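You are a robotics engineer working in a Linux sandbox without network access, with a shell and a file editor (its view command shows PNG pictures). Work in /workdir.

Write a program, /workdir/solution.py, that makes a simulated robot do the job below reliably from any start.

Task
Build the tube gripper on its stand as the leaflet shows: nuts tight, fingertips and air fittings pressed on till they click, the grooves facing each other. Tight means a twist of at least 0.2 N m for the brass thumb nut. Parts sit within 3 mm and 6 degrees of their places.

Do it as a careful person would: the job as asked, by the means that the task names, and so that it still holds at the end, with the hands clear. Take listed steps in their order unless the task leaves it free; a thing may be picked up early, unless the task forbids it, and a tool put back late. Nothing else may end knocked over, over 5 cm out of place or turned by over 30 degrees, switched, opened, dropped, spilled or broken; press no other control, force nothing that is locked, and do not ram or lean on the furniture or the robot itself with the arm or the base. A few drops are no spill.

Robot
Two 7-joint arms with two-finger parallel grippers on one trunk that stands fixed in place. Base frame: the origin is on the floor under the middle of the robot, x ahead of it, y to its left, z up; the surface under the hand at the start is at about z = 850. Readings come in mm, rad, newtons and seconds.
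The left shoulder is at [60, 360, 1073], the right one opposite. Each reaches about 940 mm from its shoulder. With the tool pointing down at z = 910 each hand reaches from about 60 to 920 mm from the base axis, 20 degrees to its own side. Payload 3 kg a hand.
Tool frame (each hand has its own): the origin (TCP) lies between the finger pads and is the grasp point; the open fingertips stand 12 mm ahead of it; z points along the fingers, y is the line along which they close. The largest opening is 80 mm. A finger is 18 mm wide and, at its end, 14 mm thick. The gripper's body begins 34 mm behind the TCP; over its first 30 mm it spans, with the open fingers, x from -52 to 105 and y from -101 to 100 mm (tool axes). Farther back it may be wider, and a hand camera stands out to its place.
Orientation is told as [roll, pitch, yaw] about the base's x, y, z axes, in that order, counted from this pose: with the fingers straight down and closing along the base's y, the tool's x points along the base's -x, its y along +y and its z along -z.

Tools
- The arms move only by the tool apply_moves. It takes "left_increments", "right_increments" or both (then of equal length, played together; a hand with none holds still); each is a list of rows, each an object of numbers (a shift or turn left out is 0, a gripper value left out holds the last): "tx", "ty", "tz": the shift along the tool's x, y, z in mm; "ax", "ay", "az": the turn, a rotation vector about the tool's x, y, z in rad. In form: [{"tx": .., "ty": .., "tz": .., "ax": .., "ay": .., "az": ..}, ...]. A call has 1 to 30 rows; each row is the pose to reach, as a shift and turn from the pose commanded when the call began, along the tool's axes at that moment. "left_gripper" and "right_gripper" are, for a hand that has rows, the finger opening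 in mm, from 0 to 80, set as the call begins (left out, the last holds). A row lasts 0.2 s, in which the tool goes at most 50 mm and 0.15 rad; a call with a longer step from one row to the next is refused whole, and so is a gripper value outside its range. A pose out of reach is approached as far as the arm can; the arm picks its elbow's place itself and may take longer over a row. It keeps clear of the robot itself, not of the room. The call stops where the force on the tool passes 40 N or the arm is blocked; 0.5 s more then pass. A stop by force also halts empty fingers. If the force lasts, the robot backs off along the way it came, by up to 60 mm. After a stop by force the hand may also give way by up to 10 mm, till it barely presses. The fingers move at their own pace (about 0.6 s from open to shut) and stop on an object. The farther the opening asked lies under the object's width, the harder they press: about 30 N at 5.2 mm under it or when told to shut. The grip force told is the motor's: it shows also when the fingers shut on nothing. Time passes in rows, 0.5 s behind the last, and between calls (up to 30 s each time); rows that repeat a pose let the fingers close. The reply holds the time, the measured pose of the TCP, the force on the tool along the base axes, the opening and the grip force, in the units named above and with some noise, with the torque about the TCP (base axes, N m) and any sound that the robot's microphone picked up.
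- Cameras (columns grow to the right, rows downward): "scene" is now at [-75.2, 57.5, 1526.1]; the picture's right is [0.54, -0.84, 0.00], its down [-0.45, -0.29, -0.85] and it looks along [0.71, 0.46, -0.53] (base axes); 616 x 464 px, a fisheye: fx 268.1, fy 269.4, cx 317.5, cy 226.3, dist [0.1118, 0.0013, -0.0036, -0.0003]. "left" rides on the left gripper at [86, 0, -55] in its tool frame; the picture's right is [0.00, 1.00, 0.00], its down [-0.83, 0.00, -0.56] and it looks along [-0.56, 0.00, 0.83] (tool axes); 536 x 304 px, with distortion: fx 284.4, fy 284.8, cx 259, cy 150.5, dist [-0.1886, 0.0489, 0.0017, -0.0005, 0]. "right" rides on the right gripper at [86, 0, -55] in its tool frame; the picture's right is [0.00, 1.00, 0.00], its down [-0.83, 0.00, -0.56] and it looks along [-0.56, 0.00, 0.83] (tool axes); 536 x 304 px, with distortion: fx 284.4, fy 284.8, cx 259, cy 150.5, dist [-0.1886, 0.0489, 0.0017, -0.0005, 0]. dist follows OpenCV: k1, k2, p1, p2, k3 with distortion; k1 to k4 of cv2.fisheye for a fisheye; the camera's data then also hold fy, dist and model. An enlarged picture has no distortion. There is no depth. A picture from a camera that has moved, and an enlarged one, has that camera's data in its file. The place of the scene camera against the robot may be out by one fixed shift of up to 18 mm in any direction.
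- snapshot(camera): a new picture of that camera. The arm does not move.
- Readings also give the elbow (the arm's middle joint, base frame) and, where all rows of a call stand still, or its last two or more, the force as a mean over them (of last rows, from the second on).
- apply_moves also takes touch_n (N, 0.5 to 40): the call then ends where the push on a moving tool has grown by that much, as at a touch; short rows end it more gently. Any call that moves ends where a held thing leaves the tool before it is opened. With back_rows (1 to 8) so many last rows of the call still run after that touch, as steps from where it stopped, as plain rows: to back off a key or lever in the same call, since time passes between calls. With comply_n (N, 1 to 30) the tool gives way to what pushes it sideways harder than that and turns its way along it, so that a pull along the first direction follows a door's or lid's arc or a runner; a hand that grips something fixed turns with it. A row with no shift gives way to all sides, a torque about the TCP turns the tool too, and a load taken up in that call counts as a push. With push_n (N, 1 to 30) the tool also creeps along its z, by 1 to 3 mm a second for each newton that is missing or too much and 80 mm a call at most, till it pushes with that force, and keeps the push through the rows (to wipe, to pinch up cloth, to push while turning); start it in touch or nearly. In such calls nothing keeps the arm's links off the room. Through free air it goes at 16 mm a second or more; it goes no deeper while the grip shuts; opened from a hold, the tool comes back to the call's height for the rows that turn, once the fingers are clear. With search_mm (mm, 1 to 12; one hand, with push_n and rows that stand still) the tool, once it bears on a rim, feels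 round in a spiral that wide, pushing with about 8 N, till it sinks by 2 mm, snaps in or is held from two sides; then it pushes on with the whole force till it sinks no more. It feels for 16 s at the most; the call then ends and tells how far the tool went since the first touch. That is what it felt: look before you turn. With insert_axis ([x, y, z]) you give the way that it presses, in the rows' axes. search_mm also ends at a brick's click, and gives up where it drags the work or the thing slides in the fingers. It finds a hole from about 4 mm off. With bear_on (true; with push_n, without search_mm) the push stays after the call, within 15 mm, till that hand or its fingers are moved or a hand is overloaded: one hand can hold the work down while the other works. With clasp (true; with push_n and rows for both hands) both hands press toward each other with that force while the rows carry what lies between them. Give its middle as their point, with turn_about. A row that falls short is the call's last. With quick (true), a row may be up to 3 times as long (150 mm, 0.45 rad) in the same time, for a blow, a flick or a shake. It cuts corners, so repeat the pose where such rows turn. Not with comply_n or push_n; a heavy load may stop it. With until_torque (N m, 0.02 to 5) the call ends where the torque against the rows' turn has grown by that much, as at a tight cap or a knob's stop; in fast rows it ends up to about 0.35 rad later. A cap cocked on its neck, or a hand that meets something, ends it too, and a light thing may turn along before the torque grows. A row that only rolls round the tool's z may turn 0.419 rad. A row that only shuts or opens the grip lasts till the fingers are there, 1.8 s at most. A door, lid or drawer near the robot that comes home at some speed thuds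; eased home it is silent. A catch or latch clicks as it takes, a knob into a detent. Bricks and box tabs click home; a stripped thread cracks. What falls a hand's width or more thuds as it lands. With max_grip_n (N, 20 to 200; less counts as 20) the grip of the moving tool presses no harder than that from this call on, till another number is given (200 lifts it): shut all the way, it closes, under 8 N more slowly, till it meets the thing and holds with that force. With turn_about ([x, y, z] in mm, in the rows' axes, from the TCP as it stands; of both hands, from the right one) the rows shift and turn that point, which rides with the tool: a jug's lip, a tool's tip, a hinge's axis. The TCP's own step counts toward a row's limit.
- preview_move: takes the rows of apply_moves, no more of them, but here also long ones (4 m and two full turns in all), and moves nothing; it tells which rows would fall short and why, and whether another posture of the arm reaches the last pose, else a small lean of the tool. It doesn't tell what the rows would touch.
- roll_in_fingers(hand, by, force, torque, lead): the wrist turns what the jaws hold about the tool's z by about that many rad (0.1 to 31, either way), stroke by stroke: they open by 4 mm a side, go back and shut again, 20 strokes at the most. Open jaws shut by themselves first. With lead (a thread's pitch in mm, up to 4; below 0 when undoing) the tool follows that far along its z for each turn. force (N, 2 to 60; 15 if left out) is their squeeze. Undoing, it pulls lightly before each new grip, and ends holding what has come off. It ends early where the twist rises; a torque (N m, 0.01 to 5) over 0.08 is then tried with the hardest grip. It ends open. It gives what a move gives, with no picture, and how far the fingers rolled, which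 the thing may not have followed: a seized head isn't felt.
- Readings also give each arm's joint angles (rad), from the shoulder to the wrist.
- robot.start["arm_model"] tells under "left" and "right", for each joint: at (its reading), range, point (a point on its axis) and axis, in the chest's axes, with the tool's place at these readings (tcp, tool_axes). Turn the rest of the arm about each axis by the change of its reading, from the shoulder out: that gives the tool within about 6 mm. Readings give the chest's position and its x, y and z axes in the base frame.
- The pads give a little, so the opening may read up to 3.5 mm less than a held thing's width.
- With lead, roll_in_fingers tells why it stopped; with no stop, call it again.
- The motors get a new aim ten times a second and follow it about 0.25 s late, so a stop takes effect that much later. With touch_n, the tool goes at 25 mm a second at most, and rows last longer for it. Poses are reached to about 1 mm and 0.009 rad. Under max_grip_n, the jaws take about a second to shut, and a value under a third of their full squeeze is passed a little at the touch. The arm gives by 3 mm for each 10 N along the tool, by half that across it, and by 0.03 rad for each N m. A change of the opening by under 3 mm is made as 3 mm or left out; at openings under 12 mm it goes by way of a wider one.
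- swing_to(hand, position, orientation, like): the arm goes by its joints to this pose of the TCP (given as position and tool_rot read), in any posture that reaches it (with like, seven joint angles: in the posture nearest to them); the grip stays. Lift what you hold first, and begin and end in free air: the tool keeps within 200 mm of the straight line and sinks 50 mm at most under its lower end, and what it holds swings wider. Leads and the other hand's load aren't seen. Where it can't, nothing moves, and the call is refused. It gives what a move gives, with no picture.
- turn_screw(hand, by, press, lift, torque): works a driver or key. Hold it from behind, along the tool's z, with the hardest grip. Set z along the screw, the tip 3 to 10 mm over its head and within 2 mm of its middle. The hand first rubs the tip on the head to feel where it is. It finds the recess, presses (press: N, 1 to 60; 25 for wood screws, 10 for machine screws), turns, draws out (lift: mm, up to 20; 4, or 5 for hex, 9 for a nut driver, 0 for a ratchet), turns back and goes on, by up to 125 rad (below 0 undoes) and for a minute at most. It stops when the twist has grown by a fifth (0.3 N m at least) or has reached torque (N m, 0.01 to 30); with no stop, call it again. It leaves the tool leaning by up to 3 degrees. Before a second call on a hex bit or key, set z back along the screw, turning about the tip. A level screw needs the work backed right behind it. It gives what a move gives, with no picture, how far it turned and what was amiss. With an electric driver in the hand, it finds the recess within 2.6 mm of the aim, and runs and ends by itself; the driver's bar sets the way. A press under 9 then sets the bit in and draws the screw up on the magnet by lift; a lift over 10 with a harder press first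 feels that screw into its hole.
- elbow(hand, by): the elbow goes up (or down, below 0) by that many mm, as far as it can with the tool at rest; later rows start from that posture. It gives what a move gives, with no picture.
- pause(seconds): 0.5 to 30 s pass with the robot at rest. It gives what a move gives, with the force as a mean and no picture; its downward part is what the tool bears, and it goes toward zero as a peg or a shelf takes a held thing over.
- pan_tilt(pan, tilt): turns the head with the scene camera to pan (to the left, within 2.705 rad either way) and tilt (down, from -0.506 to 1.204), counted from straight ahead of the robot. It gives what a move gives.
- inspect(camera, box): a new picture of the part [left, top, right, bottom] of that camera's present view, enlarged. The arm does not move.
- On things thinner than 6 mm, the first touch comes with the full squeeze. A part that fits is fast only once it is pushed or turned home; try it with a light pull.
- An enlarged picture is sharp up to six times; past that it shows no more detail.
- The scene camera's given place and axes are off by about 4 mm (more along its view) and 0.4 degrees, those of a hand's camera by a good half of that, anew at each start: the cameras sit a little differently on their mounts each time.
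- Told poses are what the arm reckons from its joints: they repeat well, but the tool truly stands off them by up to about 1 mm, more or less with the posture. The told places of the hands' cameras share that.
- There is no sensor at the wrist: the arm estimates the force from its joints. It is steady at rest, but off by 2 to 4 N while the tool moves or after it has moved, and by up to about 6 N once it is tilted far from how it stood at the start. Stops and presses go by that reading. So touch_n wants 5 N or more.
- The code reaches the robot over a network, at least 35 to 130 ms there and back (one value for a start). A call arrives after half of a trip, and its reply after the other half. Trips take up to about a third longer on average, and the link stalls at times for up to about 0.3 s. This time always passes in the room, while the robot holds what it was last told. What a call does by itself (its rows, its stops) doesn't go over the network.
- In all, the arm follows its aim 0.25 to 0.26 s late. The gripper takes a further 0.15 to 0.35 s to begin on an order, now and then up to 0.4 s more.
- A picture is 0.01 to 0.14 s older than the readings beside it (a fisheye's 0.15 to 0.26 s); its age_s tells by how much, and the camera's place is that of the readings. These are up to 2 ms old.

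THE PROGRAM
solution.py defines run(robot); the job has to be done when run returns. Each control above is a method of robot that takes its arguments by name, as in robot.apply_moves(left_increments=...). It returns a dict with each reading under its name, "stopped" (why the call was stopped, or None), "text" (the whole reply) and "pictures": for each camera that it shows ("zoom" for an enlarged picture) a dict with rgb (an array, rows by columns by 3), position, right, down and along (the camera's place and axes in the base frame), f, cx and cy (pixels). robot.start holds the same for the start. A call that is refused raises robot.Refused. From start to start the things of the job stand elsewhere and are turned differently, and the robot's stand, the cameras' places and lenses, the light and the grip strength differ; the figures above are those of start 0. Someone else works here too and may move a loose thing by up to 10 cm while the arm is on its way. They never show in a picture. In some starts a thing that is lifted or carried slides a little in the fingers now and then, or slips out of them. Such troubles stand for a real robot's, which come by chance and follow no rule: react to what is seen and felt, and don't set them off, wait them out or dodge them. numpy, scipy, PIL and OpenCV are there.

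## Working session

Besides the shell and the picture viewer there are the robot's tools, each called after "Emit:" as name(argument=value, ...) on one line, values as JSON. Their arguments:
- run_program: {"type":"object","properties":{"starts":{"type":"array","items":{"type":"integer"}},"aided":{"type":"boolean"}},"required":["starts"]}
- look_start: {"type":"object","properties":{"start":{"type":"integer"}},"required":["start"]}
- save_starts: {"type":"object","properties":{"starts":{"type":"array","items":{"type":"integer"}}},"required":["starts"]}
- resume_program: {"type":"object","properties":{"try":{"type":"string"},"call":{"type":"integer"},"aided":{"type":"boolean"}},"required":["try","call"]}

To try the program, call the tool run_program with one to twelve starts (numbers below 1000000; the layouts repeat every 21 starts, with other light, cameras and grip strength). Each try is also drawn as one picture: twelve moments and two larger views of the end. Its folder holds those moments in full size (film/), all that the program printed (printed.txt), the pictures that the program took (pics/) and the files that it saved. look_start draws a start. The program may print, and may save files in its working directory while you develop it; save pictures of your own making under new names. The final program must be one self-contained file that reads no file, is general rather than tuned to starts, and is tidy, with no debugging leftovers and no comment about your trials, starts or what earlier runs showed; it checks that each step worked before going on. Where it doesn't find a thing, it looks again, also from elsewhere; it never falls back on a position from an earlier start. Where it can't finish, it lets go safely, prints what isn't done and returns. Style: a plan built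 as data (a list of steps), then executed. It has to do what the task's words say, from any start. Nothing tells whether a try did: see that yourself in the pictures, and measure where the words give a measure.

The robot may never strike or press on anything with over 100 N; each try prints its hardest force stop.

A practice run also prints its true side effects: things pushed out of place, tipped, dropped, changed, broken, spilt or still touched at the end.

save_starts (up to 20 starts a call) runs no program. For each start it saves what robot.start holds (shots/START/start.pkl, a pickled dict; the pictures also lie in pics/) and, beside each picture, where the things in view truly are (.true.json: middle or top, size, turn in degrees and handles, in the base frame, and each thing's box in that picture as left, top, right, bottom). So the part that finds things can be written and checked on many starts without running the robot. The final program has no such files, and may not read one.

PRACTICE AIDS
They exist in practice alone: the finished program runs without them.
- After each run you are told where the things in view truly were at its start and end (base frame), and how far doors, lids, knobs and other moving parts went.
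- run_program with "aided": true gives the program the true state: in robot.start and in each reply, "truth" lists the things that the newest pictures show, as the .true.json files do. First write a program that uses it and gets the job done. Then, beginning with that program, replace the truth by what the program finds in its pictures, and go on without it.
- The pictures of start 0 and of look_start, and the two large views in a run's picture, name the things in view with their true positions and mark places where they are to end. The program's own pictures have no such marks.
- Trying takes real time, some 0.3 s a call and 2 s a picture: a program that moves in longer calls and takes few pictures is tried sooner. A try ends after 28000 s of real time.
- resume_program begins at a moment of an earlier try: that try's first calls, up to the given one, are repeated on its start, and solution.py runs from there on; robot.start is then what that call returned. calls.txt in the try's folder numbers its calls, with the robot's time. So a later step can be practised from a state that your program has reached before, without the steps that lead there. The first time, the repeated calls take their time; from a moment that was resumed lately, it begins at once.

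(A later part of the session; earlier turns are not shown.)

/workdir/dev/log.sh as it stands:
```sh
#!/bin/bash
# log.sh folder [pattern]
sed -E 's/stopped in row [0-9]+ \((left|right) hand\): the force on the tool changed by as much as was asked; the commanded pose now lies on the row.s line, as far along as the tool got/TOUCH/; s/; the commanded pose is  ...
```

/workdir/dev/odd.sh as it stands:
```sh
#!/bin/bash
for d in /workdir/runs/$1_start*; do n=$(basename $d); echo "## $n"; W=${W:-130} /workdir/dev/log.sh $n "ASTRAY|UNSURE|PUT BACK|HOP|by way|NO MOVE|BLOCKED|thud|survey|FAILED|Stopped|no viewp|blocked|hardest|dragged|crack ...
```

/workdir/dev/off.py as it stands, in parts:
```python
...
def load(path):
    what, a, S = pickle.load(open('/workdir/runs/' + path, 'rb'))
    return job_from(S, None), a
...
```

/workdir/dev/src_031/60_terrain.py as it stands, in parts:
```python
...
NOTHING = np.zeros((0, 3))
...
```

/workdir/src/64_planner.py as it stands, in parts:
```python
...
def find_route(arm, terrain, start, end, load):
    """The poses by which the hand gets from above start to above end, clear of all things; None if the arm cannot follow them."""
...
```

```bash
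cd /workdir/dev; cat > t36.py <<'EOF'
from off import *
job,a=load('031_start53/state/0147_blocked.pkl')
arm=job.arms[1]
print(arm.pose, arm.joints)
r=find_route(arm, job.terrain, arm.pose, arm.home, NOTHING)
print(None if r is None else r[:, :3, 3].round())
EOF
python t36.py; cd ..; W=150 dev/log.sh 031_start53 | head -60; ls runs/031_start53/state
```

```text
[[  -0.5    -0.86   -0.06  751.4 ]
 [  -0.86    0.5    -0.09 -105.44]
 [   0.1     0.     -0.99 1123.58]
 [   0.      0.      0.      1.  ]] [ 0.19  0.89  0.49  0.61 -0.43  1.78 -0.58]
[[ 751. -105. 1127.]
 [ 738. -120. 1130.]
 [ 725. -135. 1133.]
 [ 712. -149. 1136.]
 [ 698. -164. 1139.]
 [ 685. -178. 1142.]
 [ 672. -193. 1145.]
 [ 659. -208. 1148.]
 [ 645. -222. 1151.]
 [ 632. -237. 1154.]
 [ 619. -251. 1157.]
 [ 606. -266. 1160.]
 [ 592. -280. 1163.]
 [ 579. -295. 1166.]
 [ 566. -310. 1169.]
 [ 553. -324. 1172.]
 [ 539. -339. 1176.]
 [ 526. -353. 1179.]
 [ 513. -368. 1182.]
 [ 500. -383. 1185.]
 [ 486. -397. 1188.]
 [ 473. -412. 1191.]
 [ 460. -426. 1194.]
 [ 447. -441. 1197.]
 [ 433. -455. 1200.]
 [ 420. -470. 1200.]]
 2 3s swung left [-0.2 -0.58 -0.07 2.3 -0.04 1.42 -0.26]
 4 6s swung right [-0.21 -0.58 -0.07 2.3 -0.04 1.42 -0.26]
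 7 7s calibrate 0.82
 10 9s calibrate 0.87
 12 12s board [647.83 54.04] 251.27 608.65
 78 77s survey [657.63 59.17 859. ] -0.1 97522
 90 98s examine left 0.84 score 277 at [666.9 57.9 871. ] up [-0.01 -0.02 1. ] low 855.8
 90 98s likely finger [(0.76, [564.0, 270.0]), (0.64, [567.0, 57.0]), (0.34, [719.0, -376.0]), (0.33, [565.0, -209.0])]
 90 98s likely thumb nut [(0.91, [731.0, -220.0]), (0.9, [731.0, -220.0]), (0.72, [821.0, -164.0]), (0.72, [819.0, -162.0])]
 90 98s likely fingertip [(0.65, [773.0, -60.0]), (0.65, [773.0, -60.0]), (0.64, [792.0, 81.0]), (0.59, [778.0, -64.0])]
 90 98s likely air fitting [(0.64, [514.0, -54.0]), (0.64, [514.0, -54.0]), (0.45, [621.0, -288.0]), (0.41, [630.0, -310.0])]
 90 98s likely jaw sensor [(0.74, [724.0, -290.0]), (0.62, [553.0, 112.0]), (0.4, [512.0, -65.0]), (0.4, [513.0, -63.0])]
 90 98s ===== fingertip into the open
 100 130s examine left fingertip 0.90 score 90 at [802.7 80.3 859.8] up [-0.01 1. 0. ] low 849.7
 100 130s future cost inf
 100 130s move left rest width 19.2 tcp in part [0. 9. 11.2] pick [-5. -14.] put [-5. 180.] to [464. 50. 861.] up [0. 1. 0.] cpu 47 mem 177
 103 143s pregrasp fingertip 0.78 score 53 at [803. 80.3 859.6] up [-0. 1. 0.01] low 849.5 d [0.29 -0.04 -1.48] [0.1 -0.2 0.5] deg
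 108 149s descent None [-0.25 0.23 -0.37] gap 18.5 19.2
 113 159s in hand fingertip 0.62 score 29 at [452.3 50.5 875.2] up [-0.02 1. -0. ] low 865.1 d [-0.23 0.61 -0.1 ] [0.9 0. 0.4] deg
 116 164s future cost 1.03
 124 174s ===== fingertip into the open
 128 184s swung left [-0.21 -0.58 -0.07 2.3 -0.04 1.42 -0.26]
 140 201s examine right fingertip 0.96 score 73 at [776.9 -61.1 869.8] up [-0. 0. 1.] low 858.8
 140 201s future cost 1.15
 140 201s future cost 1.15
 147 214s ===== jaw sensor into the open
 147 214s by way of home
 147 214s by way of home
 147 214s BLOCKED
 147 214s by way of home
 147 214s by way of home
 147 214s BLOCKED
 147 214s by way of home
 147 214s by way of home
 147 214s BLOCKED
 147 214s by way of home
 147 214s by way of home
 147 214s BLOCKED
 147 214s by way of home
 147 214s by way of home
 147 214s BLOCKED
 147 214s by way of home
 147 214s by way of home
 147 214s BLOCKED
 147 214s by way of home
 147 214s by way of home
 147 214s BLOCKED
 147 214s by way of home
 147 214s by way of home
 147 214s BLOCKED
 147 214s by way of home
 147 214s by way of home
 147 214s BLOCKED
 147 214s by way of home
 147 214s by way of home
 147 214s BLOCKED
 147 214s by way of home
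 147 214s by way of home
 147 214s BLOCKED
 147 214s by way of home
0090_step.pkl
0124_step.pkl
0147_blocked.pkl
0147_step.pkl
0147_stuck.pkl
```

Emit:
run_program(starts=[56,57,58,59,61,63,64,69,70,74])

```text
start 56: the program ran to its end; ended at 1607 s after 1010 calls; force stops 0; side effects: none; picture: runs/032_start56/film.png
truly, at the start (base frame, mm): service stand middle [624.0, 158.0, 873.0], turned -89.0 degrees; gripper body middle [731.0, 416.0, 891.0], turned -88.0 degrees; gripper finger middle [472.0, 336.0, 877.0], turned -96.0 degrees; jaw sensor middle [527.0, 175.0, 879.0], turned 156.0 degrees; gripper finger middle [557.0, 409.0, 885.0], turned -55.0 degrees; jaw sensor middle [527.0, -54.0, 879.0], turned -128.0 degrees; grooved fingertip middle [763.0, 2.0, 860.0], turned 62.0 degrees; brass thumb nut middle [710.0, 260.0, 866.0], turned -98.0 degrees; air fitting middle [521.0, 30.0, 865.0], turned 57.0 degrees; grooved fingertip middle [728.0, -52.0, 869.0], turned -176.0 degrees; brass thumb nut middle [696.0, -126.0, 866.0], turned 9.0 degrees; air fitting middle [596.0, -140.0, 865.0], turned 130.0 degrees; gripper kit board middle [616.0, 158.0, 860.0], turned -89.0 degrees; blank tube middle [521.0, 626.0, 905.0], turned -90.0 degrees
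truly, at the end (base frame, mm): service stand middle [625.0, 158.0, 873.0], turned -89.0 degrees; gripper body middle [621.0, 159.0, 908.0], turned -90.0 degrees; gripper finger middle [636.0, 198.0, 949.0], turned 91.0 degrees; jaw sensor middle [595.0, 105.0, 900.0], turned 166.0 degrees; gripper finger middle [637.0, 120.0, 949.0], turned -89.0 degrees; jaw sensor middle [595.0, 213.0, 900.0], turned -83.0 degrees; grooved fingertip middle [637.0, 172.0, 975.0], turned 90.0 degrees; brass thumb nut middle [636.0, 217.0, 939.0], turned -168.0 degrees; air fitting middle [595.0, 177.0, 898.0], turned -164.0 degrees; grooved fingertip middle [637.0, 146.0, 975.0], turned -90.0 degrees; brass thumb nut middle [637.0, 101.0, 939.0], turned 10.0 degrees; air fitting middle [595.0, 141.0, 898.0], turned -149.0 degrees; blank tube middle [521.0, 626.0, 905.0], turned -90.0 degrees; sample tube middle [521.0, 678.0, 905.0], turned -90.0 degrees; cream tube rack middle [535.0, 690.0, 881.0], turned -90.0 degrees; lab beaker middle [680.0, 640.0, 897.0], turned -70.0 degrees
The gripper is built.

start 57: the program ran to its end; ended at 1545 s after 909 calls; force stops 0; side effects: none; picture: runs/032_start57/film.png
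truly, at the start (base frame, mm): service stand middle [618.0, 160.0, 873.0], turned -90.0 degrees; gripper body middle [684.0, 463.0, 891.0], turned 51.0 degrees; gripper finger middle [424.0, 378.0, 859.0], turned 144.0 degrees; jaw sensor middle [537.0, -130.0, 879.0], turned -8.0 degrees; gripper finger middle [453.0, 246.0, 877.0], turned -147.0 degrees; grooved fingertip middle [720.0, 34.0, 869.0], turned -47.0 degrees; brass thumb nut middle [756.0, 202.0, 858.0], turned -4.0 degrees; air fitting middle [523.0, 54.0, 865.0], turned -7.0 degrees; grooved fingertip middle [761.0, -74.0, 861.0], turned -150.0 degrees; brass thumb nut middle [661.0, -39.0, 866.0], turned -149.0 degrees; air fitting middle [526.0, 150.0, 865.0], turned -61.0 degrees; gripper kit board middle [610.0, 160.0, 860.0], turned -90.0 degrees; gripper leaflet middle [900.0, 249.0, 983.0], turned -95.0 degrees
truly, at the end (base frame, mm): service stand middle [618.0, 160.0, 873.0], turned -90.0 degrees; gripper body middle [614.0, 160.0, 908.0], turned -90.0 degrees; gripper finger middle [630.0, 198.0, 949.0], turned 91.0 degrees; jaw sensor middle [588.0, 213.0, 900.0], turned 117.0 degrees; gripper finger middle [631.0, 121.0, 949.0], turned -90.0 degrees; grooved fingertip middle [631.0, 146.0, 975.0], turned -90.0 degrees; brass thumb nut middle [630.0, 218.0, 939.0], turned -67.0 degrees; air fitting middle [588.0, 177.0, 898.0], turned -42.0 degrees; grooved fingertip middle [630.0, 173.0, 975.0], turned 90.0 degrees; brass thumb nut middle [631.0, 102.0, 939.0], turned -163.0 degrees; air fitting middle [588.0, 141.0, 898.0], turned -156.0 degrees; sample tube middle [521.0, 678.0, 905.0], turned -90.0 degrees; cream tube rack middle [535.0, 690.0, 881.0], turned -90.0 degrees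; lab beaker middle [680.0, 640.0, 897.0], turned -70.0 degrees
The gripper is built.

start 58: the program ran to its end; ended at 1496 s after 935 calls; force stops 0; side effects: none; picture: runs/032_start58/film.png
truly, at the start (base frame, mm): service stand middle [677.0, 97.0, 873.0], turned -89.0 degrees; gripper body middle [712.0, 421.0, 890.0], turned -177.0 degrees; gripper finger middle [586.0, 392.0, 885.0], turned -8.0 degrees; jaw sensor middle [568.0, 178.0, 879.0], turned 38.0 degrees; gripper finger middle [549.0, 322.0, 885.0], turned -162.0 degrees; jaw sensor middle [515.0, -62.0, 871.0], turned -38.0 degrees; grooved fingertip middle [754.0, -106.0, 869.0], turned 96.0 degrees; brass thumb nut middle [668.0, -60.0, 866.0], turned -72.0 degrees; air fitting middle [571.0, 64.0, 865.0], turned 46.0 degrees; grooved fingertip middle [787.0, 136.0, 869.0], turned 30.0 degrees; brass thumb nut middle [813.0, -101.0, 858.0], turned 48.0 degrees; air fitting middle [550.0, 13.0, 865.0], turned 18.0 degrees; gripper kit board middle [669.0, 96.0, 860.0], turned -89.0 degrees; blank tube middle [571.0, 576.0, 905.0], turned -90.0 degrees
truly, at the end (base frame, mm): service stand middle [677.0, 97.0, 873.0], turned -89.0 degrees; gripper body middle [674.0, 97.0, 908.0], turned -88.0 degrees; gripper finger middle [691.0, 59.0, 949.0], turned -88.0 degrees; jaw sensor middle [650.0, 42.0, 900.0], turned 62.0 degrees; gripper finger middle [689.0, 136.0, 949.0], turned 92.0 degrees; jaw sensor middle [646.0, 151.0, 900.0], turned 17.0 degrees; grooved fingertip middle [689.0, 111.0, 975.0], turned 91.0 degrees; brass thumb nut middle [691.0, 39.0, 939.0], turned -90.0 degrees; air fitting middle [647.0, 114.0, 898.0], turned -171.0 degrees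; grooved fingertip middle [690.0, 84.0, 975.0], turned -89.0 degrees; brass thumb nut middle [688.0, 155.0, 939.0], turned 53.0 degrees; air fitting middle [648.0, 78.0, 898.0], turned -141.0 degrees; blank tube middle [571.0, 576.0, 905.0], turned -90.0 degrees; sample tube middle [571.0, 628.0, 905.0], turned -90.0 degrees; glass test tube middle [597.0, 627.0, 905.0], turned -90.0 degrees; cream tube rack middle [585.0, 640.0, 881.0], turned -90.0 degrees
The gripper is built.

start 59: the program ran to its end; ended at 1990 s after 1247 calls; force stops 0; side effects: none; picture: runs/032_start59/film.png
truly, at the start (base frame, mm): service stand middle [741.0, 213.0, 873.0], turned -92.0 degrees; gripper body middle [786.0, 461.0, 891.0], turned 44.0 degrees; gripper finger middle [630.0, 305.0, 885.0], turned 93.0 degrees; jaw sensor middle [742.0, -93.0, 879.0], turned -29.0 degrees; gripper finger middle [585.0, 524.0, 859.0], turned 65.0 degrees; jaw sensor middle [570.0, 86.0, 871.0], turned 26.0 degrees; grooved fingertip middle [728.0, 4.0, 869.0], turned -103.0 degrees; brass thumb nut middle [865.0, -3.0, 863.0], turned -95.0 degrees; air fitting middle [616.0, 21.0, 865.0], turned -164.0 degrees; grooved fingertip middle [762.0, 40.0, 869.0], turned 144.0 degrees; brass thumb nut middle [729.0, 89.0, 866.0], turned -108.0 degrees; air fitting middle [486.0, -124.0, 857.0], turned 33.0 degrees; gripper kit board middle [733.0, 214.0, 860.0], turned -92.0 degrees
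truly, at the end (base frame, mm): service stand middle [741.0, 213.0, 873.0], turned -92.0 degrees; gripper body middle [737.0, 213.0, 908.0], turned -92.0 degrees; gripper finger middle [752.0, 174.0, 949.0], turned -91.0 degrees; jaw sensor middle [742.0, -93.0, 879.0], turned -29.0 degrees; gripper finger middle [754.0, 251.0, 949.0], turned 89.0 degrees; jaw sensor middle [570.0, 86.0, 871.0], turned 26.0 degrees; grooved fingertip middle [754.0, 226.0, 975.0], turned 88.0 degrees; air fitting middle [711.0, 196.0, 898.0], turned 179.0 degrees; grooved fingertip middle [753.0, 199.0, 975.0], turned -91.0 degrees; brass thumb nut middle [751.0, 155.0, 939.0], turned -102.0 degrees; air fitting middle [521.0, 14.0, 864.0], turned 99.0 degrees; blank tube middle [621.0, 676.0, 905.0], turned -90.0 degrees; sample tube middle [621.0, 728.0, 905.0], turned -90.0 degrees
truly, parts that move: left glassware cupboard door turns from 0 (shut) to 108 (open) degrees: 0 at the start, 0 to 0 on the way, 0 at the end
Stopped: found no air fitting that a hand could take
Not done: left air fitting, right jaw sensor, left jaw sensor

start 61: the program ran to its end; ended at 1595 s after 997 calls; force stops 0; side effects: none; picture: runs/032_start61/film.png
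truly, at the start (base frame, mm): service stand middle [618.0, 160.0, 873.0], turned -90.0 degrees; gripper body middle [609.0, 357.0, 891.0], turned 65.0 degrees; gripper finger middle [638.0, 532.0, 877.0], turned 21.0 degrees; jaw sensor middle [577.0, -198.0, 871.0], turned 51.0 degrees; gripper finger middle [508.0, 86.0, 885.0], turned -103.0 degrees; jaw sensor middle [584.0, -18.0, 879.0], turned 78.0 degrees; grooved fingertip middle [766.0, 167.0, 861.0], turned 105.0 degrees; brass thumb nut middle [760.0, -9.0, 858.0], turned -34.0 degrees; air fitting middle [512.0, -100.0, 865.0], turned 27.0 degrees; grooved fingertip middle [690.0, -100.0, 869.0], turned 25.0 degrees; brass thumb nut middle [777.0, -101.0, 858.0], turned 25.0 degrees; air fitting middle [534.0, 220.0, 865.0], turned -57.0 degrees; gripper kit board middle [610.0, 160.0, 860.0], turned -90.0 degrees; gripper leaflet middle [903.0, 239.0, 983.0], turned -90.0 degrees; blank tube middle [521.0, 626.0, 905.0], turned -90.0 degrees; lab beaker middle [680.0, 640.0, 897.0], turned -70.0 degrees
truly, at the end (base frame, mm): service stand middle [618.0, 159.0, 873.0], turned -90.0 degrees; gripper body middle [614.0, 159.0, 908.0], turned -90.0 degrees; gripper finger middle [629.0, 198.0, 949.0], turned 90.0 degrees; gripper finger middle [629.0, 120.0, 949.0], turned -90.0 degrees; jaw sensor middle [587.0, 213.0, 900.0], turned 122.0 degrees; grooved fingertip middle [629.0, 172.0, 975.0], turned 90.0 degrees; brass thumb nut middle [629.0, 217.0, 939.0], turned -82.0 degrees; air fitting middle [588.0, 177.0, 898.0], turned -133.0 degrees; grooved fingertip middle [629.0, 145.0, 975.0], turned -91.0 degrees; brass thumb nut middle [630.0, 101.0, 939.0], turned 3.0 degrees; air fitting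 middle [588.0, 141.0, 898.0], turned 168.0 degrees; blank tube middle [521.0, 626.0, 905.0], turned -90.0 degrees; sample tube middle [521.0, 678.0, 905.0], turned -90.0 degrees; cream tube rack middle [535.0, 690.0, 881.0], turned -90.0 degrees; lab beaker middle [680.0, 640.0, 897.0], turned -70.0 degrees
The gripper is built.

start 63: the program ran to its end; ended at 1623 s after 1014 calls; force stops 0; side effects: none; picture: runs/032_start63/film.png
truly, at the start (base frame, mm): service stand middle [782.0, 154.0, 873.0], turned -89.0 degrees; gripper body middle [840.0, 390.0, 891.0], turned -22.0 degrees; gripper finger middle [609.0, 423.0, 877.0], turned 99.0 degrees; jaw sensor middle [739.0, -145.0, 879.0], turned -31.0 degrees; gripper finger middle [660.0, 144.0, 885.0], turned 121.0 degrees; jaw sensor middle [619.0, -85.0, 871.0], turned -56.0 degrees; grooved fingertip middle [785.0, -53.0, 869.0], turned -79.0 degrees; brass thumb nut middle [798.0, -124.0, 866.0], turned 55.0 degrees; air fitting middle [683.0, 88.0, 865.0], turned 68.0 degrees; grooved fingertip middle [761.0, 18.0, 869.0], turned -174.0 degrees; brass thumb nut middle [879.0, 154.0, 866.0], turned 101.0 degrees; air fitting middle [850.0, -146.0, 865.0], turned -94.0 degrees; gripper kit board middle [774.0, 154.0, 860.0], turned -89.0 degrees; blank tube middle [671.0, 626.0, 905.0], turned -90.0 degrees
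truly, at the end (base frame, mm): service stand middle [781.0, 154.0, 873.0], turned -89.0 degrees; gripper body middle [777.0, 154.0, 908.0], turned -89.0 degrees; gripper finger middle [792.0, 193.0, 949.0], turned 92.0 degrees; jaw sensor middle [753.0, 100.0, 900.0], turned -69.0 degrees; gripper finger middle [794.0, 116.0, 949.0], turned -88.0 degrees; jaw sensor middle [750.0, 208.0, 900.0], turned -10.0 degrees; grooved fingertip middle [793.0, 141.0, 975.0], turned -89.0 degrees; brass thumb nut middle [792.0, 212.0, 939.0], turned 48.0 degrees; air fitting middle [751.0, 171.0, 898.0], turned -156.0 degrees; grooved fingertip middle [793.0, 168.0, 975.0], turned 92.0 degrees; brass thumb nut middle [795.0, 97.0, 939.0], turned -41.0 degrees; air fitting middle [752.0, 135.0, 898.0], turned 156.0 degrees; blank tube middle [671.0, 626.0, 905.0], turned -90.0 degrees; sample tube middle [671.0, 678.0, 905.0], turned -90.0 degrees
The gripper is built.

start 64: the program ran to its end; ended at 1667 s after 1008 calls; force stops 0; side effects: none; picture: runs/032_start64/film.png
truly, at the start (base frame, mm): service stand middle [664.0, 109.0, 873.0], turned -91.0 degrees; gripper body middle [738.0, 354.0, 891.0], turned -148.0 degrees; gripper finger middle [588.0, 243.0, 885.0], turned 40.0 degrees; jaw sensor middle [551.0, -133.0, 879.0], turned -109.0 degrees; gripper finger middle [493.0, 350.0, 859.0], turned 111.0 degrees; jaw sensor middle [538.0, 69.0, 879.0], turned -136.0 degrees; grooved fingertip middle [757.0, 89.0, 869.0], turned 102.0 degrees; brass thumb nut middle [640.0, -73.0, 866.0], turned -81.0 degrees; air fitting middle [595.0, -250.0, 857.0], turned 160.0 degrees; grooved fingertip middle [774.0, -1.0, 869.0], turned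 106.0 degrees; brass thumb nut middle [836.0, -67.0, 858.0], turned 110.0 degrees; air fitting middle [566.0, -186.0, 865.0], turned 48.0 degrees; gripper kit board middle [656.0, 109.0, 860.0], turned -91.0 degrees; blank tube middle [571.0, 576.0, 905.0], turned -90.0 degrees; sample tube middle [571.0, 628.0, 905.0], turned -90.0 degrees; glass test tube middle [597.0, 627.0, 905.0], turned -90.0 degrees
truly, at the end (base frame, mm): service stand middle [664.0, 109.0, 873.0], turned -91.0 degrees; gripper body middle [660.0, 109.0, 908.0], turned -91.0 degrees; gripper finger middle [677.0, 147.0, 949.0], turned 90.0 degrees; jaw sensor middle [635.0, 163.0, 900.0], turned -84.0 degrees; gripper finger middle [676.0, 69.0, 949.0], turned -91.0 degrees; jaw sensor middle [633.0, 56.0, 900.0], turned -85.0 degrees; grooved fingertip middle [677.0, 122.0, 975.0], turned 89.0 degrees; brass thumb nut middle [675.0, 51.0, 939.0], turned -96.0 degrees; air fitting middle [634.0, 91.0, 898.0], turned 163.0 degrees; grooved fingertip middle [676.0, 95.0, 975.0], turned -91.0 degrees; brass thumb nut middle [677.0, 167.0, 939.0], turned 70.0 degrees; air fitting middle [634.0, 127.0, 898.0], turned -135.0 degrees; blank tube middle [571.0, 576.0, 905.0], turned -90.0 degrees; sample tube middle [571.0, 628.0, 905.0], turned -90.0 degrees; glass test tube middle [597.0, 627.0, 905.0], turned -90.0 degrees; cream tube rack middle [585.0, 640.0, 881.0], turned -90.0 degrees
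The gripper is built.

start 69: the program ran to its end; ended at 1551 s after 975 calls; force stops 0; side effects: none; picture: runs/032_start69/film.png
truly, at the start (base frame, mm): service stand middle [668.0, -40.0, 873.0], turned -90.0 degrees; gripper body middle [729.0, 152.0, 891.0], turned -70.0 degrees; gripper finger middle [513.0, 227.0, 877.0], turned 77.0 degrees; jaw sensor middle [553.0, -1.0, 879.0], turned 167.0 degrees; gripper finger middle [600.0, 332.0, 877.0], turned 33.0 degrees; jaw sensor middle [593.0, -348.0, 879.0], turned 40.0 degrees; grooved fingertip middle [816.0, -73.0, 861.0], turned 108.0 degrees; brass thumb nut middle [831.0, -290.0, 858.0], turned 116.0 degrees; grooved fingertip middle [771.0, 13.0, 869.0], turned 99.0 degrees; brass thumb nut middle [679.0, -281.0, 866.0], turned 83.0 degrees; air fitting middle [565.0, -154.0, 865.0], turned 92.0 degrees; gripper kit board middle [660.0, -40.0, 860.0], turned -90.0 degrees; blank tube middle [571.0, 426.0, 905.0], turned -90.0 degrees; lab beaker middle [730.0, 440.0, 897.0], turned -70.0 degrees; glass test tube middle [597.0, 477.0, 905.0], turned -90.0 degrees; sample tube middle [571.0, 478.0, 905.0], turned -90.0 degrees
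truly, at the end (base frame, mm): service stand middle [668.0, -40.0, 873.0], turned -90.0 degrees; gripper body middle [664.0, -40.0, 908.0], turned -90.0 degrees; gripper finger middle [679.0, -2.0, 949.0], turned 90.0 degrees; jaw sensor middle [638.0, -95.0, 900.0], turned 56.0 degrees; gripper finger middle [681.0, -79.0, 949.0], turned -90.0 degrees; jaw sensor middle [638.0, 13.0, 900.0], turned 33.0 degrees; grooved fingertip middle [680.0, -27.0, 975.0], turned 91.0 degrees; brass thumb nut middle [680.0, 18.0, 939.0], turned 116.0 degrees; air fitting middle [638.0, -59.0, 898.0], turned -165.0 degrees; grooved fingertip middle [680.0, -54.0, 975.0], turned -90.0 degrees; brass thumb nut middle [680.0, -98.0, 939.0], turned 103.0 degrees; air fitting middle [638.0, -23.0, 898.0], turned -169.0 degrees; sample tube middle [571.0, 478.0, 905.0], turned -90.0 degrees; blank tube middle [571.0, 426.0, 905.0], turned -90.0 degrees; glass test tube middle [597.0, 477.0, 905.0], turned -90.0 degrees; cream tube rack middle [585.0, 490.0, 881.0], turned -90.0 degrees
The gripper is built.

start 70: the program ran to its end; ended at 1773 s after 1072 calls; force stops 0; side effects: none; picture: runs/032_start70/film.png
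truly, at the start (base frame, mm): service stand middle [718.0, 60.0, 873.0], turned -90.0 degrees; gripper body middle [793.0, 365.0, 891.0], turned -79.0 degrees; gripper finger middle [552.0, 175.0, 859.0], turned 86.0 degrees; jaw sensor middle [689.0, -184.0, 879.0], turned -14.0 degrees; gripper finger middle [582.0, 334.0, 886.0], turned 29.0 degrees; jaw sensor middle [643.0, -313.0, 871.0], turned -155.0 degrees; grooved fingertip middle [823.0, -177.0, 869.0], turned 25.0 degrees; brass thumb nut middle [817.0, 90.0, 866.0], turned 1.0 degrees; air fitting middle [632.0, 147.0, 865.0], turned -20.0 degrees; grooved fingertip middle [799.0, -93.0, 869.0], turned 85.0 degrees; brass thumb nut middle [832.0, -25.0, 866.0], turned -50.0 degrees; air fitting middle [705.0, -236.0, 865.0], turned 45.0 degrees; gripper kit board middle [710.0, 60.0, 860.0], turned -90.0 degrees; blank tube middle [621.0, 526.0, 905.0], turned -90.0 degrees; gripper leaflet middle [975.0, 108.0, 983.0], turned -93.0 degrees
truly, at the end (base frame, mm): service stand middle [718.0, 60.0, 873.0], turned -90.0 degrees; gripper body middle [715.0, 61.0, 908.0], turned -90.0 degrees; gripper finger middle [731.0, 22.0, 949.0], turned -90.0 degrees; jaw sensor middle [689.0, 7.0, 900.0], turned -23.0 degrees; gripper finger middle [731.0, 100.0, 949.0], turned 92.0 degrees; jaw sensor middle [689.0, 115.0, 900.0], turned -127.0 degrees; grooved fingertip middle [731.0, 74.0, 975.0], turned 90.0 degrees; brass thumb nut middle [731.0, 119.0, 939.0], turned 91.0 degrees; air fitting middle [689.0, 79.0, 898.0], turned 173.0 degrees; grooved fingertip middle [731.0, 47.0, 975.0], turned -91.0 degrees; brass thumb nut middle [731.0, 3.0, 939.0], turned 104.0 degrees; air fitting middle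 [689.0, 43.0, 898.0], turned -173.0 degrees; blank tube middle [621.0, 526.0, 905.0], turned -90.0 degrees; cream tube rack middle [635.0, 590.0, 881.0], turned -90.0 degrees
The gripper is built.

start 74: the program ran to its end; ended at 1572 s after 979 calls; force stops 0; side effects: none; picture: runs/032_start74/film.png
truly, at the start (base frame, mm): service stand middle [668.0, 60.0, 873.0], turned -90.0 degrees; gripper body middle [686.0, 398.0, 889.0], turned -169.0 degrees; gripper finger middle [568.0, 57.0, 885.0], turned 3.0 degrees; jaw sensor middle [724.0, -290.0, 871.0], turned -44.0 degrees; gripper finger middle [564.0, 271.0, 885.0], turned -127.0 degrees; jaw sensor middle [553.0, 114.0, 879.0], turned -116.0 degrees; grooved fingertip middle [803.0, 81.0, 860.0], turned 76.0 degrees; brass thumb nut middle [732.0, -220.0, 866.0], turned -56.0 degrees; air fitting middle [514.0, -56.0, 857.0], turned 28.0 degrees; grooved fingertip middle [778.0, -61.0, 869.0], turned -63.0 degrees; brass thumb nut middle [823.0, -163.0, 858.0], turned -13.0 degrees; air fitting middle [627.0, -301.0, 857.0], turned 116.0 degrees; gripper kit board middle [660.0, 60.0, 860.0], turned -90.0 degrees; blank tube middle [571.0, 526.0, 905.0], turned -90.0 degrees
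truly, at the end (base frame, mm): service stand middle [669.0, 60.0, 873.0], turned -90.0 degrees; gripper body middle [665.0, 60.0, 908.0], turned -90.0 degrees; gripper finger middle [681.0, 21.0, 949.0], turned -90.0 degrees; jaw sensor middle [639.0, 7.0, 900.0], turned 1.0 degrees; gripper finger middle [681.0, 100.0, 949.0], turned 91.0 degrees; jaw sensor middle [638.0, 114.0, 900.0], turned -84.0 degrees; grooved fingertip middle [681.0, 74.0, 975.0], turned 89.0 degrees; brass thumb nut middle [681.0, 2.0, 939.0], turned -56.0 degrees; air fitting middle [639.0, 42.0, 898.0], turned 164.0 degrees; grooved fingertip middle [681.0, 46.0, 975.0], turned -89.0 degrees; brass thumb nut middle [681.0, 118.0, 939.0], turned 9.0 degrees; air fitting middle [639.0, 78.0, 898.0], turned 151.0 degrees; blank tube middle [571.0, 526.0, 905.0], turned -90.0 degrees; cream tube rack middle [585.0, 590.0, 881.0], turned -90.0 degrees; lab beaker middle [730.0, 540.0, 897.0], turned -70.0 degrees
The gripper is built.
```

```bash
cd /workdir; W=190 dev/log.sh 032_start59 | grep -n "=====" | tail -5; W=190 dev/log.sh 032_start59 | awk '/left air fitting/{p=1} p' | head -120; ls runs/032_start59/state
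```

```text
86: 436 720s ===== left thumb nut
116: 649 1034s ===== right fingertip
134: 692 1098s ===== left fingertip
172: 824 1314s ===== right air fitting
195: 880 1409s ===== left air fitting
 834 1328s examine left air fitting 0.78 score 43 col 0.84 at [615.3 24.2 864.7] up [0.99 0.15 -0.02] low 857.7
 834 1328s move right final width 14 tcp in part [8.5 0. 21.1] pick [-21. 18.] put [70. 163.] to [710. 197. 883.] up [0. -0. 1.] cpu 190 mem 215
 839 1342s swung left [-0.21 -0.58 -0.07 2.3 -0.04 1.42 -0.26]
 843 1352s pregrasp air fitting 0.87 score 47 at [616.1 25.6 864.8] up [1. -0. -0.01] low 857.7 d [0.76 1.41 -1.26] [-0. 0.1 -0.8] deg
 848 1358s descent None [0.31 0.47 0.36] gap 12.4 14
 853 1367s work 0.71 score 377 at [740.3 215.4 922.5] up [-0. 0. 1.] low 858.9 d [0.16 1.85 0.34] [0.1 0. -0.5] deg
 855 1369s in hand air fitting 0.89 score 45 at [709.8 199.2 918.5] up [0.01 -0. 1. ] low 904.4 d [-0.57 0.15 -0.06] [0.1 0.1 0. ] deg
 855 1369s room -1.48
 859 1374s lower TOUCH [-0.31 0.25 8. ] [-0.4, 0.4, -2.3]
 860 1379s search [-1.51 -1.05 2. ] | stopped in row 3 (right hand): it sank and bears again, or is held from two sides
 870 1397s touch right TOUCH [0.32 0.35 -1.36] slant 28.65 heading 15.0 0.5
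 871 1398s push [0. 0.1 -0.1] [0.4, 0.5, 3.5] None
 872 1399s push [0.2 0.2 -0.1] [0.4, -0.1, 6.1] None
 873 1401s push [0.4 0.4 -0.2] [-0.2, -0.8, 8.4] None
 874 1402s push [0.1 0.2 -0.2] [-0.2, 0.8, 10.3] None
 875 1403s push [0.5 0.4 -0.3] [0.6, -0.5, 13.8] None
 876 1404s push [0.5 0.4 -0.4] [1.0, -0.4, 16.0] None
 877 1405s push [0.6 0.4 -0.3] [0.9, -0.5, 18.4] None
 878 1406s push [1. 0.5 -0.5] [0.8, -1.1, 21.1] None
 879 1408s SOUND heard: snap 'snap'
 879 1408s push [0.3 0.3 -1.2] [-0.3, -2.9, 22.3] snap
 880 1409s ===== left air fitting
 880 1409s likely air fitting [(0.69, [486.0, -124.0]), (0.68, [486.0, -124.0]), (0.42, [703.0, 531.0]), (0.38, [846.0, 110.0])]
 890 1425s examine right air fitting 0.83 score 46 col 0.85 at [485.9 -122.9 857.6] up [0.99 0.15 -0.01] low 850.6
 890 1425s move left final width 14 tcp in part [8.5 0. 21.1] pick [-20. 118.] put [70. 147.] to [712. 235. 884.] up [0. -0. 1.] cpu 197 mem 215
 895 1439s swung right [-0.2 -0.58 -0.07 2.3 -0.04 1.42 -0.26]
 899 1450s pregrasp air fitting 0.88 score 48 at [484.9 -121.7 856.8] up [1. 0. -0.01] low 849.7 d [-1.02 1.18 -1.22] [0.2 0.1 0.8] deg
 904 1456s descent None [-0.49 0.11 -0.65] gap 12.4 14
 904 1456s by way of home
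 907 1466s by way of home
 907 1466s HOP draw in [0. 0. 0.]
 909 1471s by way of home
 909 1471s PUT BACK True
 913 1482s in hand air fitting 0.81 score 37 col 0.81 at [485.7 -122. 872.9] up [1. 0. -0.01] low 865.8 d [0.2 0.26 0.18] [0.1 0.1 0.3] deg
 930 1512s examine right air fitting 0.83 score 45 col 0.87 at [487. -124.6 857.1] up [0.99 0.15 -0.01] low 850.1
 930 1512s move left rest width 14 tcp in part [-9. 0. 18.] pick [0. -63.] put [0. -90.] to [526. 14. 858.] up [-1. -0. 0.] cpu 203 mem 215
 937 1532s pregrasp air fitting 0.81 score 48 col 0.84 at [487.1 -125.3 856.2] up [-1. -0. -0.01] low 849.1 d [0.03 -0.67 -1.75] [0.3 0.2 0.7] deg
 942 1539s descent None [-0.3 -1.16 -0.25] gap 12.4 14
 944 1542s ASTRAY (array([526.56, -4.17, 910.53]),)
 958 1566s examine right air fitting 0.35 score -5 col 0.01 at [525.2 13.5 863.2] up [0.48 0.15 0.86] low 849.7 UNSURE
 966 1579s likely air fitting [(0.42, [703.0, 531.0]), (0.38, [846.0, 110.0]), (0.15, [926.0, 44.0]), (0.07, [739.0, -95.0])]
 971 1591s swung right [-0.2 -0.58 -0.07 2.29 -0.04 1.43 -0.26]
 981 1605s examine left air fitting 0.28 score -12 col 0.01 at [688. 511. 869.8] up [0.99 -0.01 0.15] low 862.3 UNSURE
 981 1605s likely air fitting [(0.38, [846.0, 110.0]), (0.15, [926.0, 44.0]), (0.07, [739.0, -95.0]), (0.01, [917.0, 189.0])]
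 992 1626s examine left air fitting 0.23 score -18 col 0.01 at [861.9 114.8 855.9] up [-0.97 -0. 0.26] low 848.1 UNSURE
 992 1626s likely air fitting [(0.07, [739.0, -95.0]), (0.05, [918.0, 167.0]), (0.0, [916.0, 181.0]), (0.0, [917.0, 128.0])]
1028 1679s swung left [-0.2 -0.58 -0.07 2.3 -0.04 1.42 -0.26]
1059 1708s survey [731.41 214.1 859. ] -2.1 82640
1059 1708s likely air fitting [(0.07, [739.0, -94.0]), (0.07, [859.0, 99.0]), (0.03, [760.0, 262.0]), (0.02, [920.0, 141.0])]
1069 1723s examine right air fitting 0.38 score -2 col 0.01 at [749.8 -88.8 859.7] up [0.76 -0.03 0.65] low 848.3 UNSURE
1069 1723s likely air fitting [(0.23, [741.0, -91.0]), (0.07, [859.0, 99.0]), (0.03, [760.0, 262.0]), (0.02, [920.0, 141.0])]
1074 1738s swung right [-0.2 -0.58 -0.07 2.3 -0.04 1.42 -0.26]
1085 1754s examine left air fitting 0.33 score -4 col 0.03 at [895.6 102.6 870.7] up [-0.56 0.01 0.83] low 857.5 UNSURE
1085 1754s likely air fitting [(0.23, [741.0, -91.0]), (0.03, [760.0, 262.0]), (0.01, [711.0, 531.0]), (0.01, [640.0, 533.0])]
1095 1770s examine left air fitting 0.77 score 9 at [753.8 271.6 933.5] up [-0. -0.04 -1. ] low 919.3
1095 1770s likely air fitting [(0.23, [741.0, -91.0]), (0.13, [918.0, 125.0]), (0.08, [918.0, 147.0]), (0.01, [711.0, 531.0])]
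1106 1788s examine left air fitting 0.47 score 7 col 0.31 at [936.5 126.6 863.5] up [0.75 -0.02 -0.66] low 849.6 UNSURE
1106 1788s likely air fitting [(0.23, [741.0, -91.0]), (0.01, [711.0, 531.0]), (0.01, [640.0, 533.0]), (0.01, [760.0, 262.0])]
1116 1806s examine left air fitting 0.31 score -11 col 0.01 at [634.4 520.7 855.9] up [0.99 -0. -0.1 ] low 848.0 UNSURE
1151 1849s swung left [-0.2 -0.58 -0.07 2.3 -0.04 1.42 -0.26]
1183 1877s survey [731.47 213.48 859. ] -1.98 94085
1183 1877s likely air fitting [(0.59, [704.0, 199.0]), (0.13, [918.0, 144.0]), (0.11, [860.0, 100.0]), (0.07, [738.0, -94.0])]
1186 1887s swung right [-0.2 -0.58 -0.07 2.3 -0.04 1.42 -0.26]
1197 1902s examine left air fitting 0.57 score 16 col 0.64 at [710.6 199. 901.6] up [0.29 -0.06 0.95] low 887.3
1204 1912s likely air fitting [(0.33, [603.0, 459.0]), (0.33, [573.0, 87.0]), (0.1, [759.0, 264.0]), (0.09, [654.0, 533.0])]
1215 1930s examine left air fitting 0.37 score -4 col 0.28 at [556.7 83.4 865.1] up [-0.08 0.01 1. ] low 850.9 UNSURE
1215 1930s likely air fitting [(0.33, [603.0, 459.0]), (0.1, [759.0, 264.0]), (0.09, [654.0, 533.0]), (0.09, [591.0, 569.0])]
1224 1946s examine left air fitting 0.24 score -18 col 0.01 at [606.1 458.6 868.1] up [0.99 0.01 -0.13] low 859.9 UNSURE
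1224 1946s likely air fitting [(0.1, [759.0, 264.0]), (0.07, [738.0, -94.0]), (0.03, [923.0, 40.0]), (0.02, [639.0, 577.0])]
1235 1964s examine left air fitting 0.35 score -6 col 0.01 at [914.2 43.5 862.1] up [0.99 0.15 -0.04] low 854.8 UNSURE
1235 1964s likely air fitting [(0.1, [759.0, 264.0]), (0.07, [738.0, -94.0]), (0.02, [639.0, 577.0]), (0.02, [700.0, 531.0])]
1245 1982s examine left air fitting 0.06 score -39 col 0.01 at [640. 594.4 858.5] up [1. 0. -0.04] low 851.1 UNSURE
1245 1982s FAILED left air fitting
Stopped: found no air fitting that a hand could take
Not done: left air fitting, right jaw sensor, left jaw sensor
0090_step.pkl
0126_step.pkl
0152_over.pkl
0157_step.pkl
0184_over.pkl
0188_step.pkl
0269_over.pkl
0274_step.pkl
0300_over.pkl
0436_step.pkl
0514_over.pkl
0649_step.pkl
0677_over.pkl
0692_step.pkl
0811_over.pkl
0824_step.pkl
0858_over.pkl
0880_step.pkl
1245_stuck.pkl
```

```bash
cd /workdir; N=14 W=140 dev/odd.sh 032 | head -150
```

```text
## 032_start56
 176 249s NO MOVE
 180 266s dragged [-58.4 -24.19 0. ] TOUCH
 849 1339s examine left air fitting 0.15 score -27 col 0.01 at [433.4 84.8 854.5] up [0.91 -0.09 0.4 ] low 845.6 UNSURE
## 032_start57
 773 1303s pregrasp air fitting 0.13 score -32 col 0.04 at [523.4 52.7 866.2] up [-1. 0. -0.01] low 859.1 d [0.48 -0.29 0.09] [0. -0. 1.9] d
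 773 1303s ASTRAY (array([522.92, 52.95, 866.09]),)
 783 1316s examine left air fitting 0.26 score -16 col 0.01 at [540.5 49.6 865.3] up [-0.97 -0. 0.22] low 857.6 UNSURE
## 032_start58
 407 641s pregrasp thumb nut 0.05 score -47 col 0.48 at [461.6 -4.3 859.2] up [-0.02 0.01 1. ] low 851.1 d [0.2 -3.3 0.1] [0. -0. -0.] deg U
 407 641s ASTRAY (array([461.43, -0.97, 859.14]),)
 421 667s examine right thumb nut 0.21 score -25 col 0.15 at [448.4 -0. 859.9] up [0.97 -0.14 0.22] low 846.9 UNSURE
## 032_start59
 101 138s examine left thumb nut 0.35 score -6 col 0.19 at [884. 117.6 869.8] up [0.49 0.01 0.87] low 859.4 UNSURE
 198 334s examine left finger 0.38 score -7 at [857.6 234.9 885.8] up [-0.01 0.21 0.98] low 857.4 UNSURE
 705 1117s pregrasp fingertip 0.05 score -52 col 0.14 at [727. 8. 870.3] up [0. -0. 1.] low 859.3 d [-0.29 2.86 0.24] [0. -0. 0.7] deg UNSUR
 705 1117s ASTRAY (array([727.33, 5.12, 870.03]),)
 715 1130s examine left fingertip 0.05 score -46 col 0.06 at [706.4 1.1 872.7] up [0.92 -0.38 -0.04] low 859.6 UNSURE
 739 1178s ASTRAY (array([753.37, -66.11, 870.06]),)
 752 1201s pregrasp fingertip 0.51 score 12 col 0.20 at [752.6 -65.4 869. ] up [0. 0. 1.] low 858.0 d [-0.76 0.61 -1.02] [-0.1 0.1 -0.2] deg
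 752 1201s ASTRAY (array([753.38, -65.99, 870.04]),)
 904 1456s by way of home
 907 1466s by way of home
 907 1466s HOP draw in [0. 0. 0.]
 909 1471s by way of home
 909 1471s PUT BACK True
 944 1542s ASTRAY (array([526.56, -4.17, 910.53]),)
## 032_start61
 146 203s examine left jaw sensor 0.34 score -8 col 0.02 at [742.6 50.9 855.9] up [0.99 -0. 0.11] low 847.8 UNSURE
 267 425s ASTRAY (array([615.33, 523.53, 929.24]),)
 339 540s nut thumb nut 0.54 score 18 col 0.92 at [629.6 101.4 946.2] up [0. 0. 1.] low 938.2 d [-0.58 -0.73 0.55] [-0.1 -0.1 -0. ] deg UNSU
 340 541s ASTRAY (array([630.18, 102.08, 939.32]),)
## 032_start63
 238 395s pregrasp thumb nut 0.08 score -44 col 0.04 at [569.5 -1.2 859.2] up [0.02 -0. 1. ] low 851.1 d [0.44 -0.13 0.1 ] [-0. 0. -0.] deg 
 238 395s ASTRAY (array([569.1 , -1.09, 859.11]),)
 252 419s examine right thumb nut 0.33 score -9 col 0.02 at [573.7 6.6 862.9] up [0.99 0. -0.12] low 849.4 UNSURE
## 032_start64
## 032_start69
 299 511s pregrasp thumb nut 0.08 score -44 col 0.04 at [683.1 -281.2 867.2] up [-0. -0.03 1. ] low 859.0 d [3.08 -0.2 -0.05] [0. 0. 0.] deg
 299 511s ASTRAY (array([680.06, -281.02, 867.21]),)
 309 523s examine right thumb nut 0.08 score -43 col 0.02 at [676.7 -294.1 872.3] up [0.87 0.1 0.48] low 859.4 UNSURE
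## 032_start70
 259 422s examine right finger 0.23 score -47 at [989.2 -416.6 870.5] up [-0.45 -0. -0.89] low 856.1 UNSURE
## 032_start74
 679 1045s pregrasp fingertip 0.01 score -45 col 0.20 at [455.2 43.4 861.3] up [0. 1. 0.] low 851.2 d [0.15 3.29 0.16] [0. -0. -0.3] deg UNS
 679 1045s ASTRAY (array([455.06, 40.13, 861.09]),)
 693 1069s examine left fingertip 0.00 score -67 col 0.05 at [439.6 26.5 861.7] up [-0.02 -1. -0.03] low 851.2 UNSURE
```

```bash
cd /workdir; ls runs/032_start59/fits | awk '$1>="0940" && $1<"0970"'; cat src/62_kinds.py; sed -n '/FITTING/,+10p' src/32_models.py | head -40
```

```text
0958_examine.jpg
0958_examine.pkl
# ---------------------------------------------------------------- the kinds of part

def round_the_clock(count):
    return spin(Z_AXIS, np.arange(count) * 2 * np.pi / count)


def with_up(direction):
    """A turn that makes this direction of a part point up."""
    return tipped_to(np.eye(4), unit(direction), Z_AXIS) if unit(direction)[2] > -0.999 else spin(Y_AXIS, np.pi)


def depth_in(points, solids):
    """How deep each point lies in the solids; below 0 outside."""
    return np.max([-(points @ planes[:, :3].T + planes[:, 3]).max(-1) for planes in solids], 0)


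@dataclass
class Pinch:
    """A way to hold a part: closing along that direction through that point, which lies at one of the spots (x, z) of the pads."""
    point: tuple
    closing: np.ndarray
    width: float
    drawback: float = 0
    spots: tuple = ((0, 2), (0, 6), (0, 9), (-4, 5), (4, 5), (-4, 9), (4, 9))


@dataclass
class Kind:
    name: str
    shape: Shape
    colours: str  # of its most telling edges
    heights: tuple  # between which most of those stand above the ground
    pinches: tuple = ()
    rests: tuple = (Z_AXIS,)  # its directions that may point up when it is put down
    tilt: float = 0  # let go at this tilt, it still settles on such a rest
    lean: float = 0.02  # the most that the hand may lean when it sets the part in its place
    entry: float = 0  # how far it goes onto or into its place
    proud: float = 0  # how far short of its place it stops till it is made fast
    round: bool = False

    @cached_property
    def turns(self):
        """The ways in which it may be found lying."""
        if len(self.rests) == 1 and not self.round:
            return round_the_clock(72)
        if self.round:
            ups = [(np.sin(angle), 0, np.cos(angle)) for angle in np.radians(np.arange(0, 181, 15))]
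        else:
            ups = [up for up in product((-1, -0.41, 0, 0.41, 1), repeat=3) if np.abs(up).max() == 1 and (0 in up or np.abs(up).min() == 1)]
        return np.concatenate([round_the_clock(36) @ with_up(up) for up in ups])

    @cached_property
    def grasps(self):
        """The hand's poses on the part, the widths there, and their drawbacks."""
        grasps = []
        for pinch in self.pinches:
            hand = np.vstack([FINGERS + (pinch.width + 4) * SPREAD, HAND[norm(HAND, axis=1) < 2 * self.shape.radius + 15]])
            for (x, z), side in product(pinch.spots, (1,) if self.round and not pinch.closing[2] else (1, -1)):
                y, across = side * pinch.closing, np.roll(pinch.closing, 1)
                turns = from_axes(across, y, np.cross(across, y), pinch.point) @ spin(Y_AXIS, np.radians(np.arange(0, 360, 5)))
                tools = turns @ frame((-x, 0, -z))
                free = [depth_in(put(tool, hand), self.shape.solids).max() < -1.2 for tool in tools]
                grasps += [(tool, pinch.width, pinch.drawback + (x / 8) ** 2 + ((z - 2) / 10) ** 2) for tool in tools[free]]
        return tuple(map(np.array, zip(*grasps)))

    def alike(self, pose):
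        """The poses that look the same as this one."""
        if not self.round:
            return pose[None]
        return pose @ spin(Z_AXIS, heading(pose[2, :2]) if abs(pose[2, 2]) < 0.995 else 0) @ round_the_clock(24)

    def resting(self, turns, spot):
        """The part in these turns, with its middle over the spot and its lowest corner on it."""
        poses = turns.copy()
        poses[..., :3, 3] += spot - put(turns, self.shape.middle)
        poses[..., 2, 3] += spot[2] - put(poses, self.shape.corners)[..., 2].min(-1)
        return poses

    def top(self, pose):
        """The point over the middle of the part at that pose, level with its highest corner."""
        return np.append(put(pose, self.shape.middle)[:2], put(pose, self.shape.corners)[:, 2].max())

    def behind(self, pose, way):
        """The point from which fingertips can push the part at that pose along the way."""
        core = put(pose, self.pinches[0].point)
        spots = core - 0.2 * (self.top(pose) - core) * Z_AXIS - np.outer(np.arange(2 * self.shape.radius), unit(way))
        return spots[depth_in(put(inv(pose), spots), self.shape.solids) > -19][-1]

    def recognise(self, views, spot, span, floors, thorough):
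        """The best fit of the part, lying on one of the floors within span of the spot; if not thorough, only on its rests."""
        shape = self.shape
        searches = [(round_the_clock(1 if self.round and up[2] else 36) @ with_up(up), 2) for up in self.rests] + [(self.turns, 7)] * thorough
        guesses = np.concatenate([likely_poses(shape, self.resting(turns, np.append(spot[:2], floor)), view, span, count)
                                  for (turns, count), floor, view in product(searches, floors, views[:1 + thorough])])
        options = dict(reaches=np.array([2.5, 1.8, 1.2, 0.8, 0.6]) * max(1, shape.radius / 30), play=0.4 + shape.radius / 100)
        fit = best_fit(shape, guesses, views, **options)
        if thorough:
            own = fit.pose[:3, :3].T
            fit = best_fit(shape, nudged(shape, fit.pose, 1.5 * own, [*0.15 * own, *np.pi * own]), views, **options)
        return fit


BOARD_SHAPE = board_shape()
STAND = Kind("service stand", stand_shape(), "dark", (10, 32))
BODY = Kind("gripper body", body_shape(), "metal", (30, 70), [Pinch((0, 16, 32), Y_AXIS, 42.5)], entry=13.5)
FINGER_KIND = Kind("finger", finger_shape(), "metal", (7, 58),
                   [Pinch((5, 0, 30), Y_AXIS, 18), Pinch((5, 0, 33), X_AXIS, 10, 0.5), Pinch((10, 0, 10), Y_AXIS, 18, 4, ((0, 9),))],
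                   (Z_AXIS, Y_AXIS, -Y_AXIS), tilt=0.18, entry=20.2)
NUT = Kind("thumb nut", nut_shape(), "yellow", (8, 19), [Pinch((0, 0, 12), Y_AXIS, 25.2), Pinch((0, 0, 9), Y_AXIS, 25.2, 1), Pinch((0, 0, 8), Z_AXIS, 16, 2)],
           (Z_AXIS, X_AXIS), tilt=0.35, entry=11.2, proud=6.3, round=True)
TIP = Kind("fingertip", tip_shape(), "orange", (8, 26),
           [Pinch((0, 0, 13), Y_AXIS, 20), Pinch((0, 0, 12), X_AXIS, 19.2, 0.8), Pinch((2, 0, 11), Z_AXIS, 22, 0.5)],
           (*np.eye(3), -X_AXIS, -Y_AXIS), tilt=0.35, entry=12, proud=4.5)
BY_THE_EDGE = (0, 9), (-7, 9), (7, 9)  # spots of the pads for a rod that lies close to something
FITTING = Kind("air fitting", fitting_shape(), "blue yellow", (3, 30),
               [Pinch((0, 0, 18), Y_AXIS, 14), Pinch((0, 0, 20.5), Y_AXIS, 14, 0.3), Pinch((0, 0, 12), Y_AXIS, 14, 2, BY_THE_EDGE),
                Pinch((0, 0, 14), Z_AXIS, 28, 3, BY_THE_EDGE), Pinch((0, 0, 4), Y_AXIS, 8, 4, BY_THE_EDGE)],
               (X_AXIS, Z_AXIS), lean=1.3, entry=10, proud=3, round=True)
SENSOR = Kind("jaw sensor", sensor_shape(), "yellow", (5, 47),
              [Pinch((0, 0, 32), Y_AXIS, 13.7), Pinch((0, 0, 14), Y_AXIS, 12, 2, BY_THE_EDGE), Pinch((0, 0, 21.5), Z_AXIS, 43, 3, BY_THE_EDGE)],
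              (Z_AXIS, X_AXIS), lean=1.3, entry=15, round=True)
```

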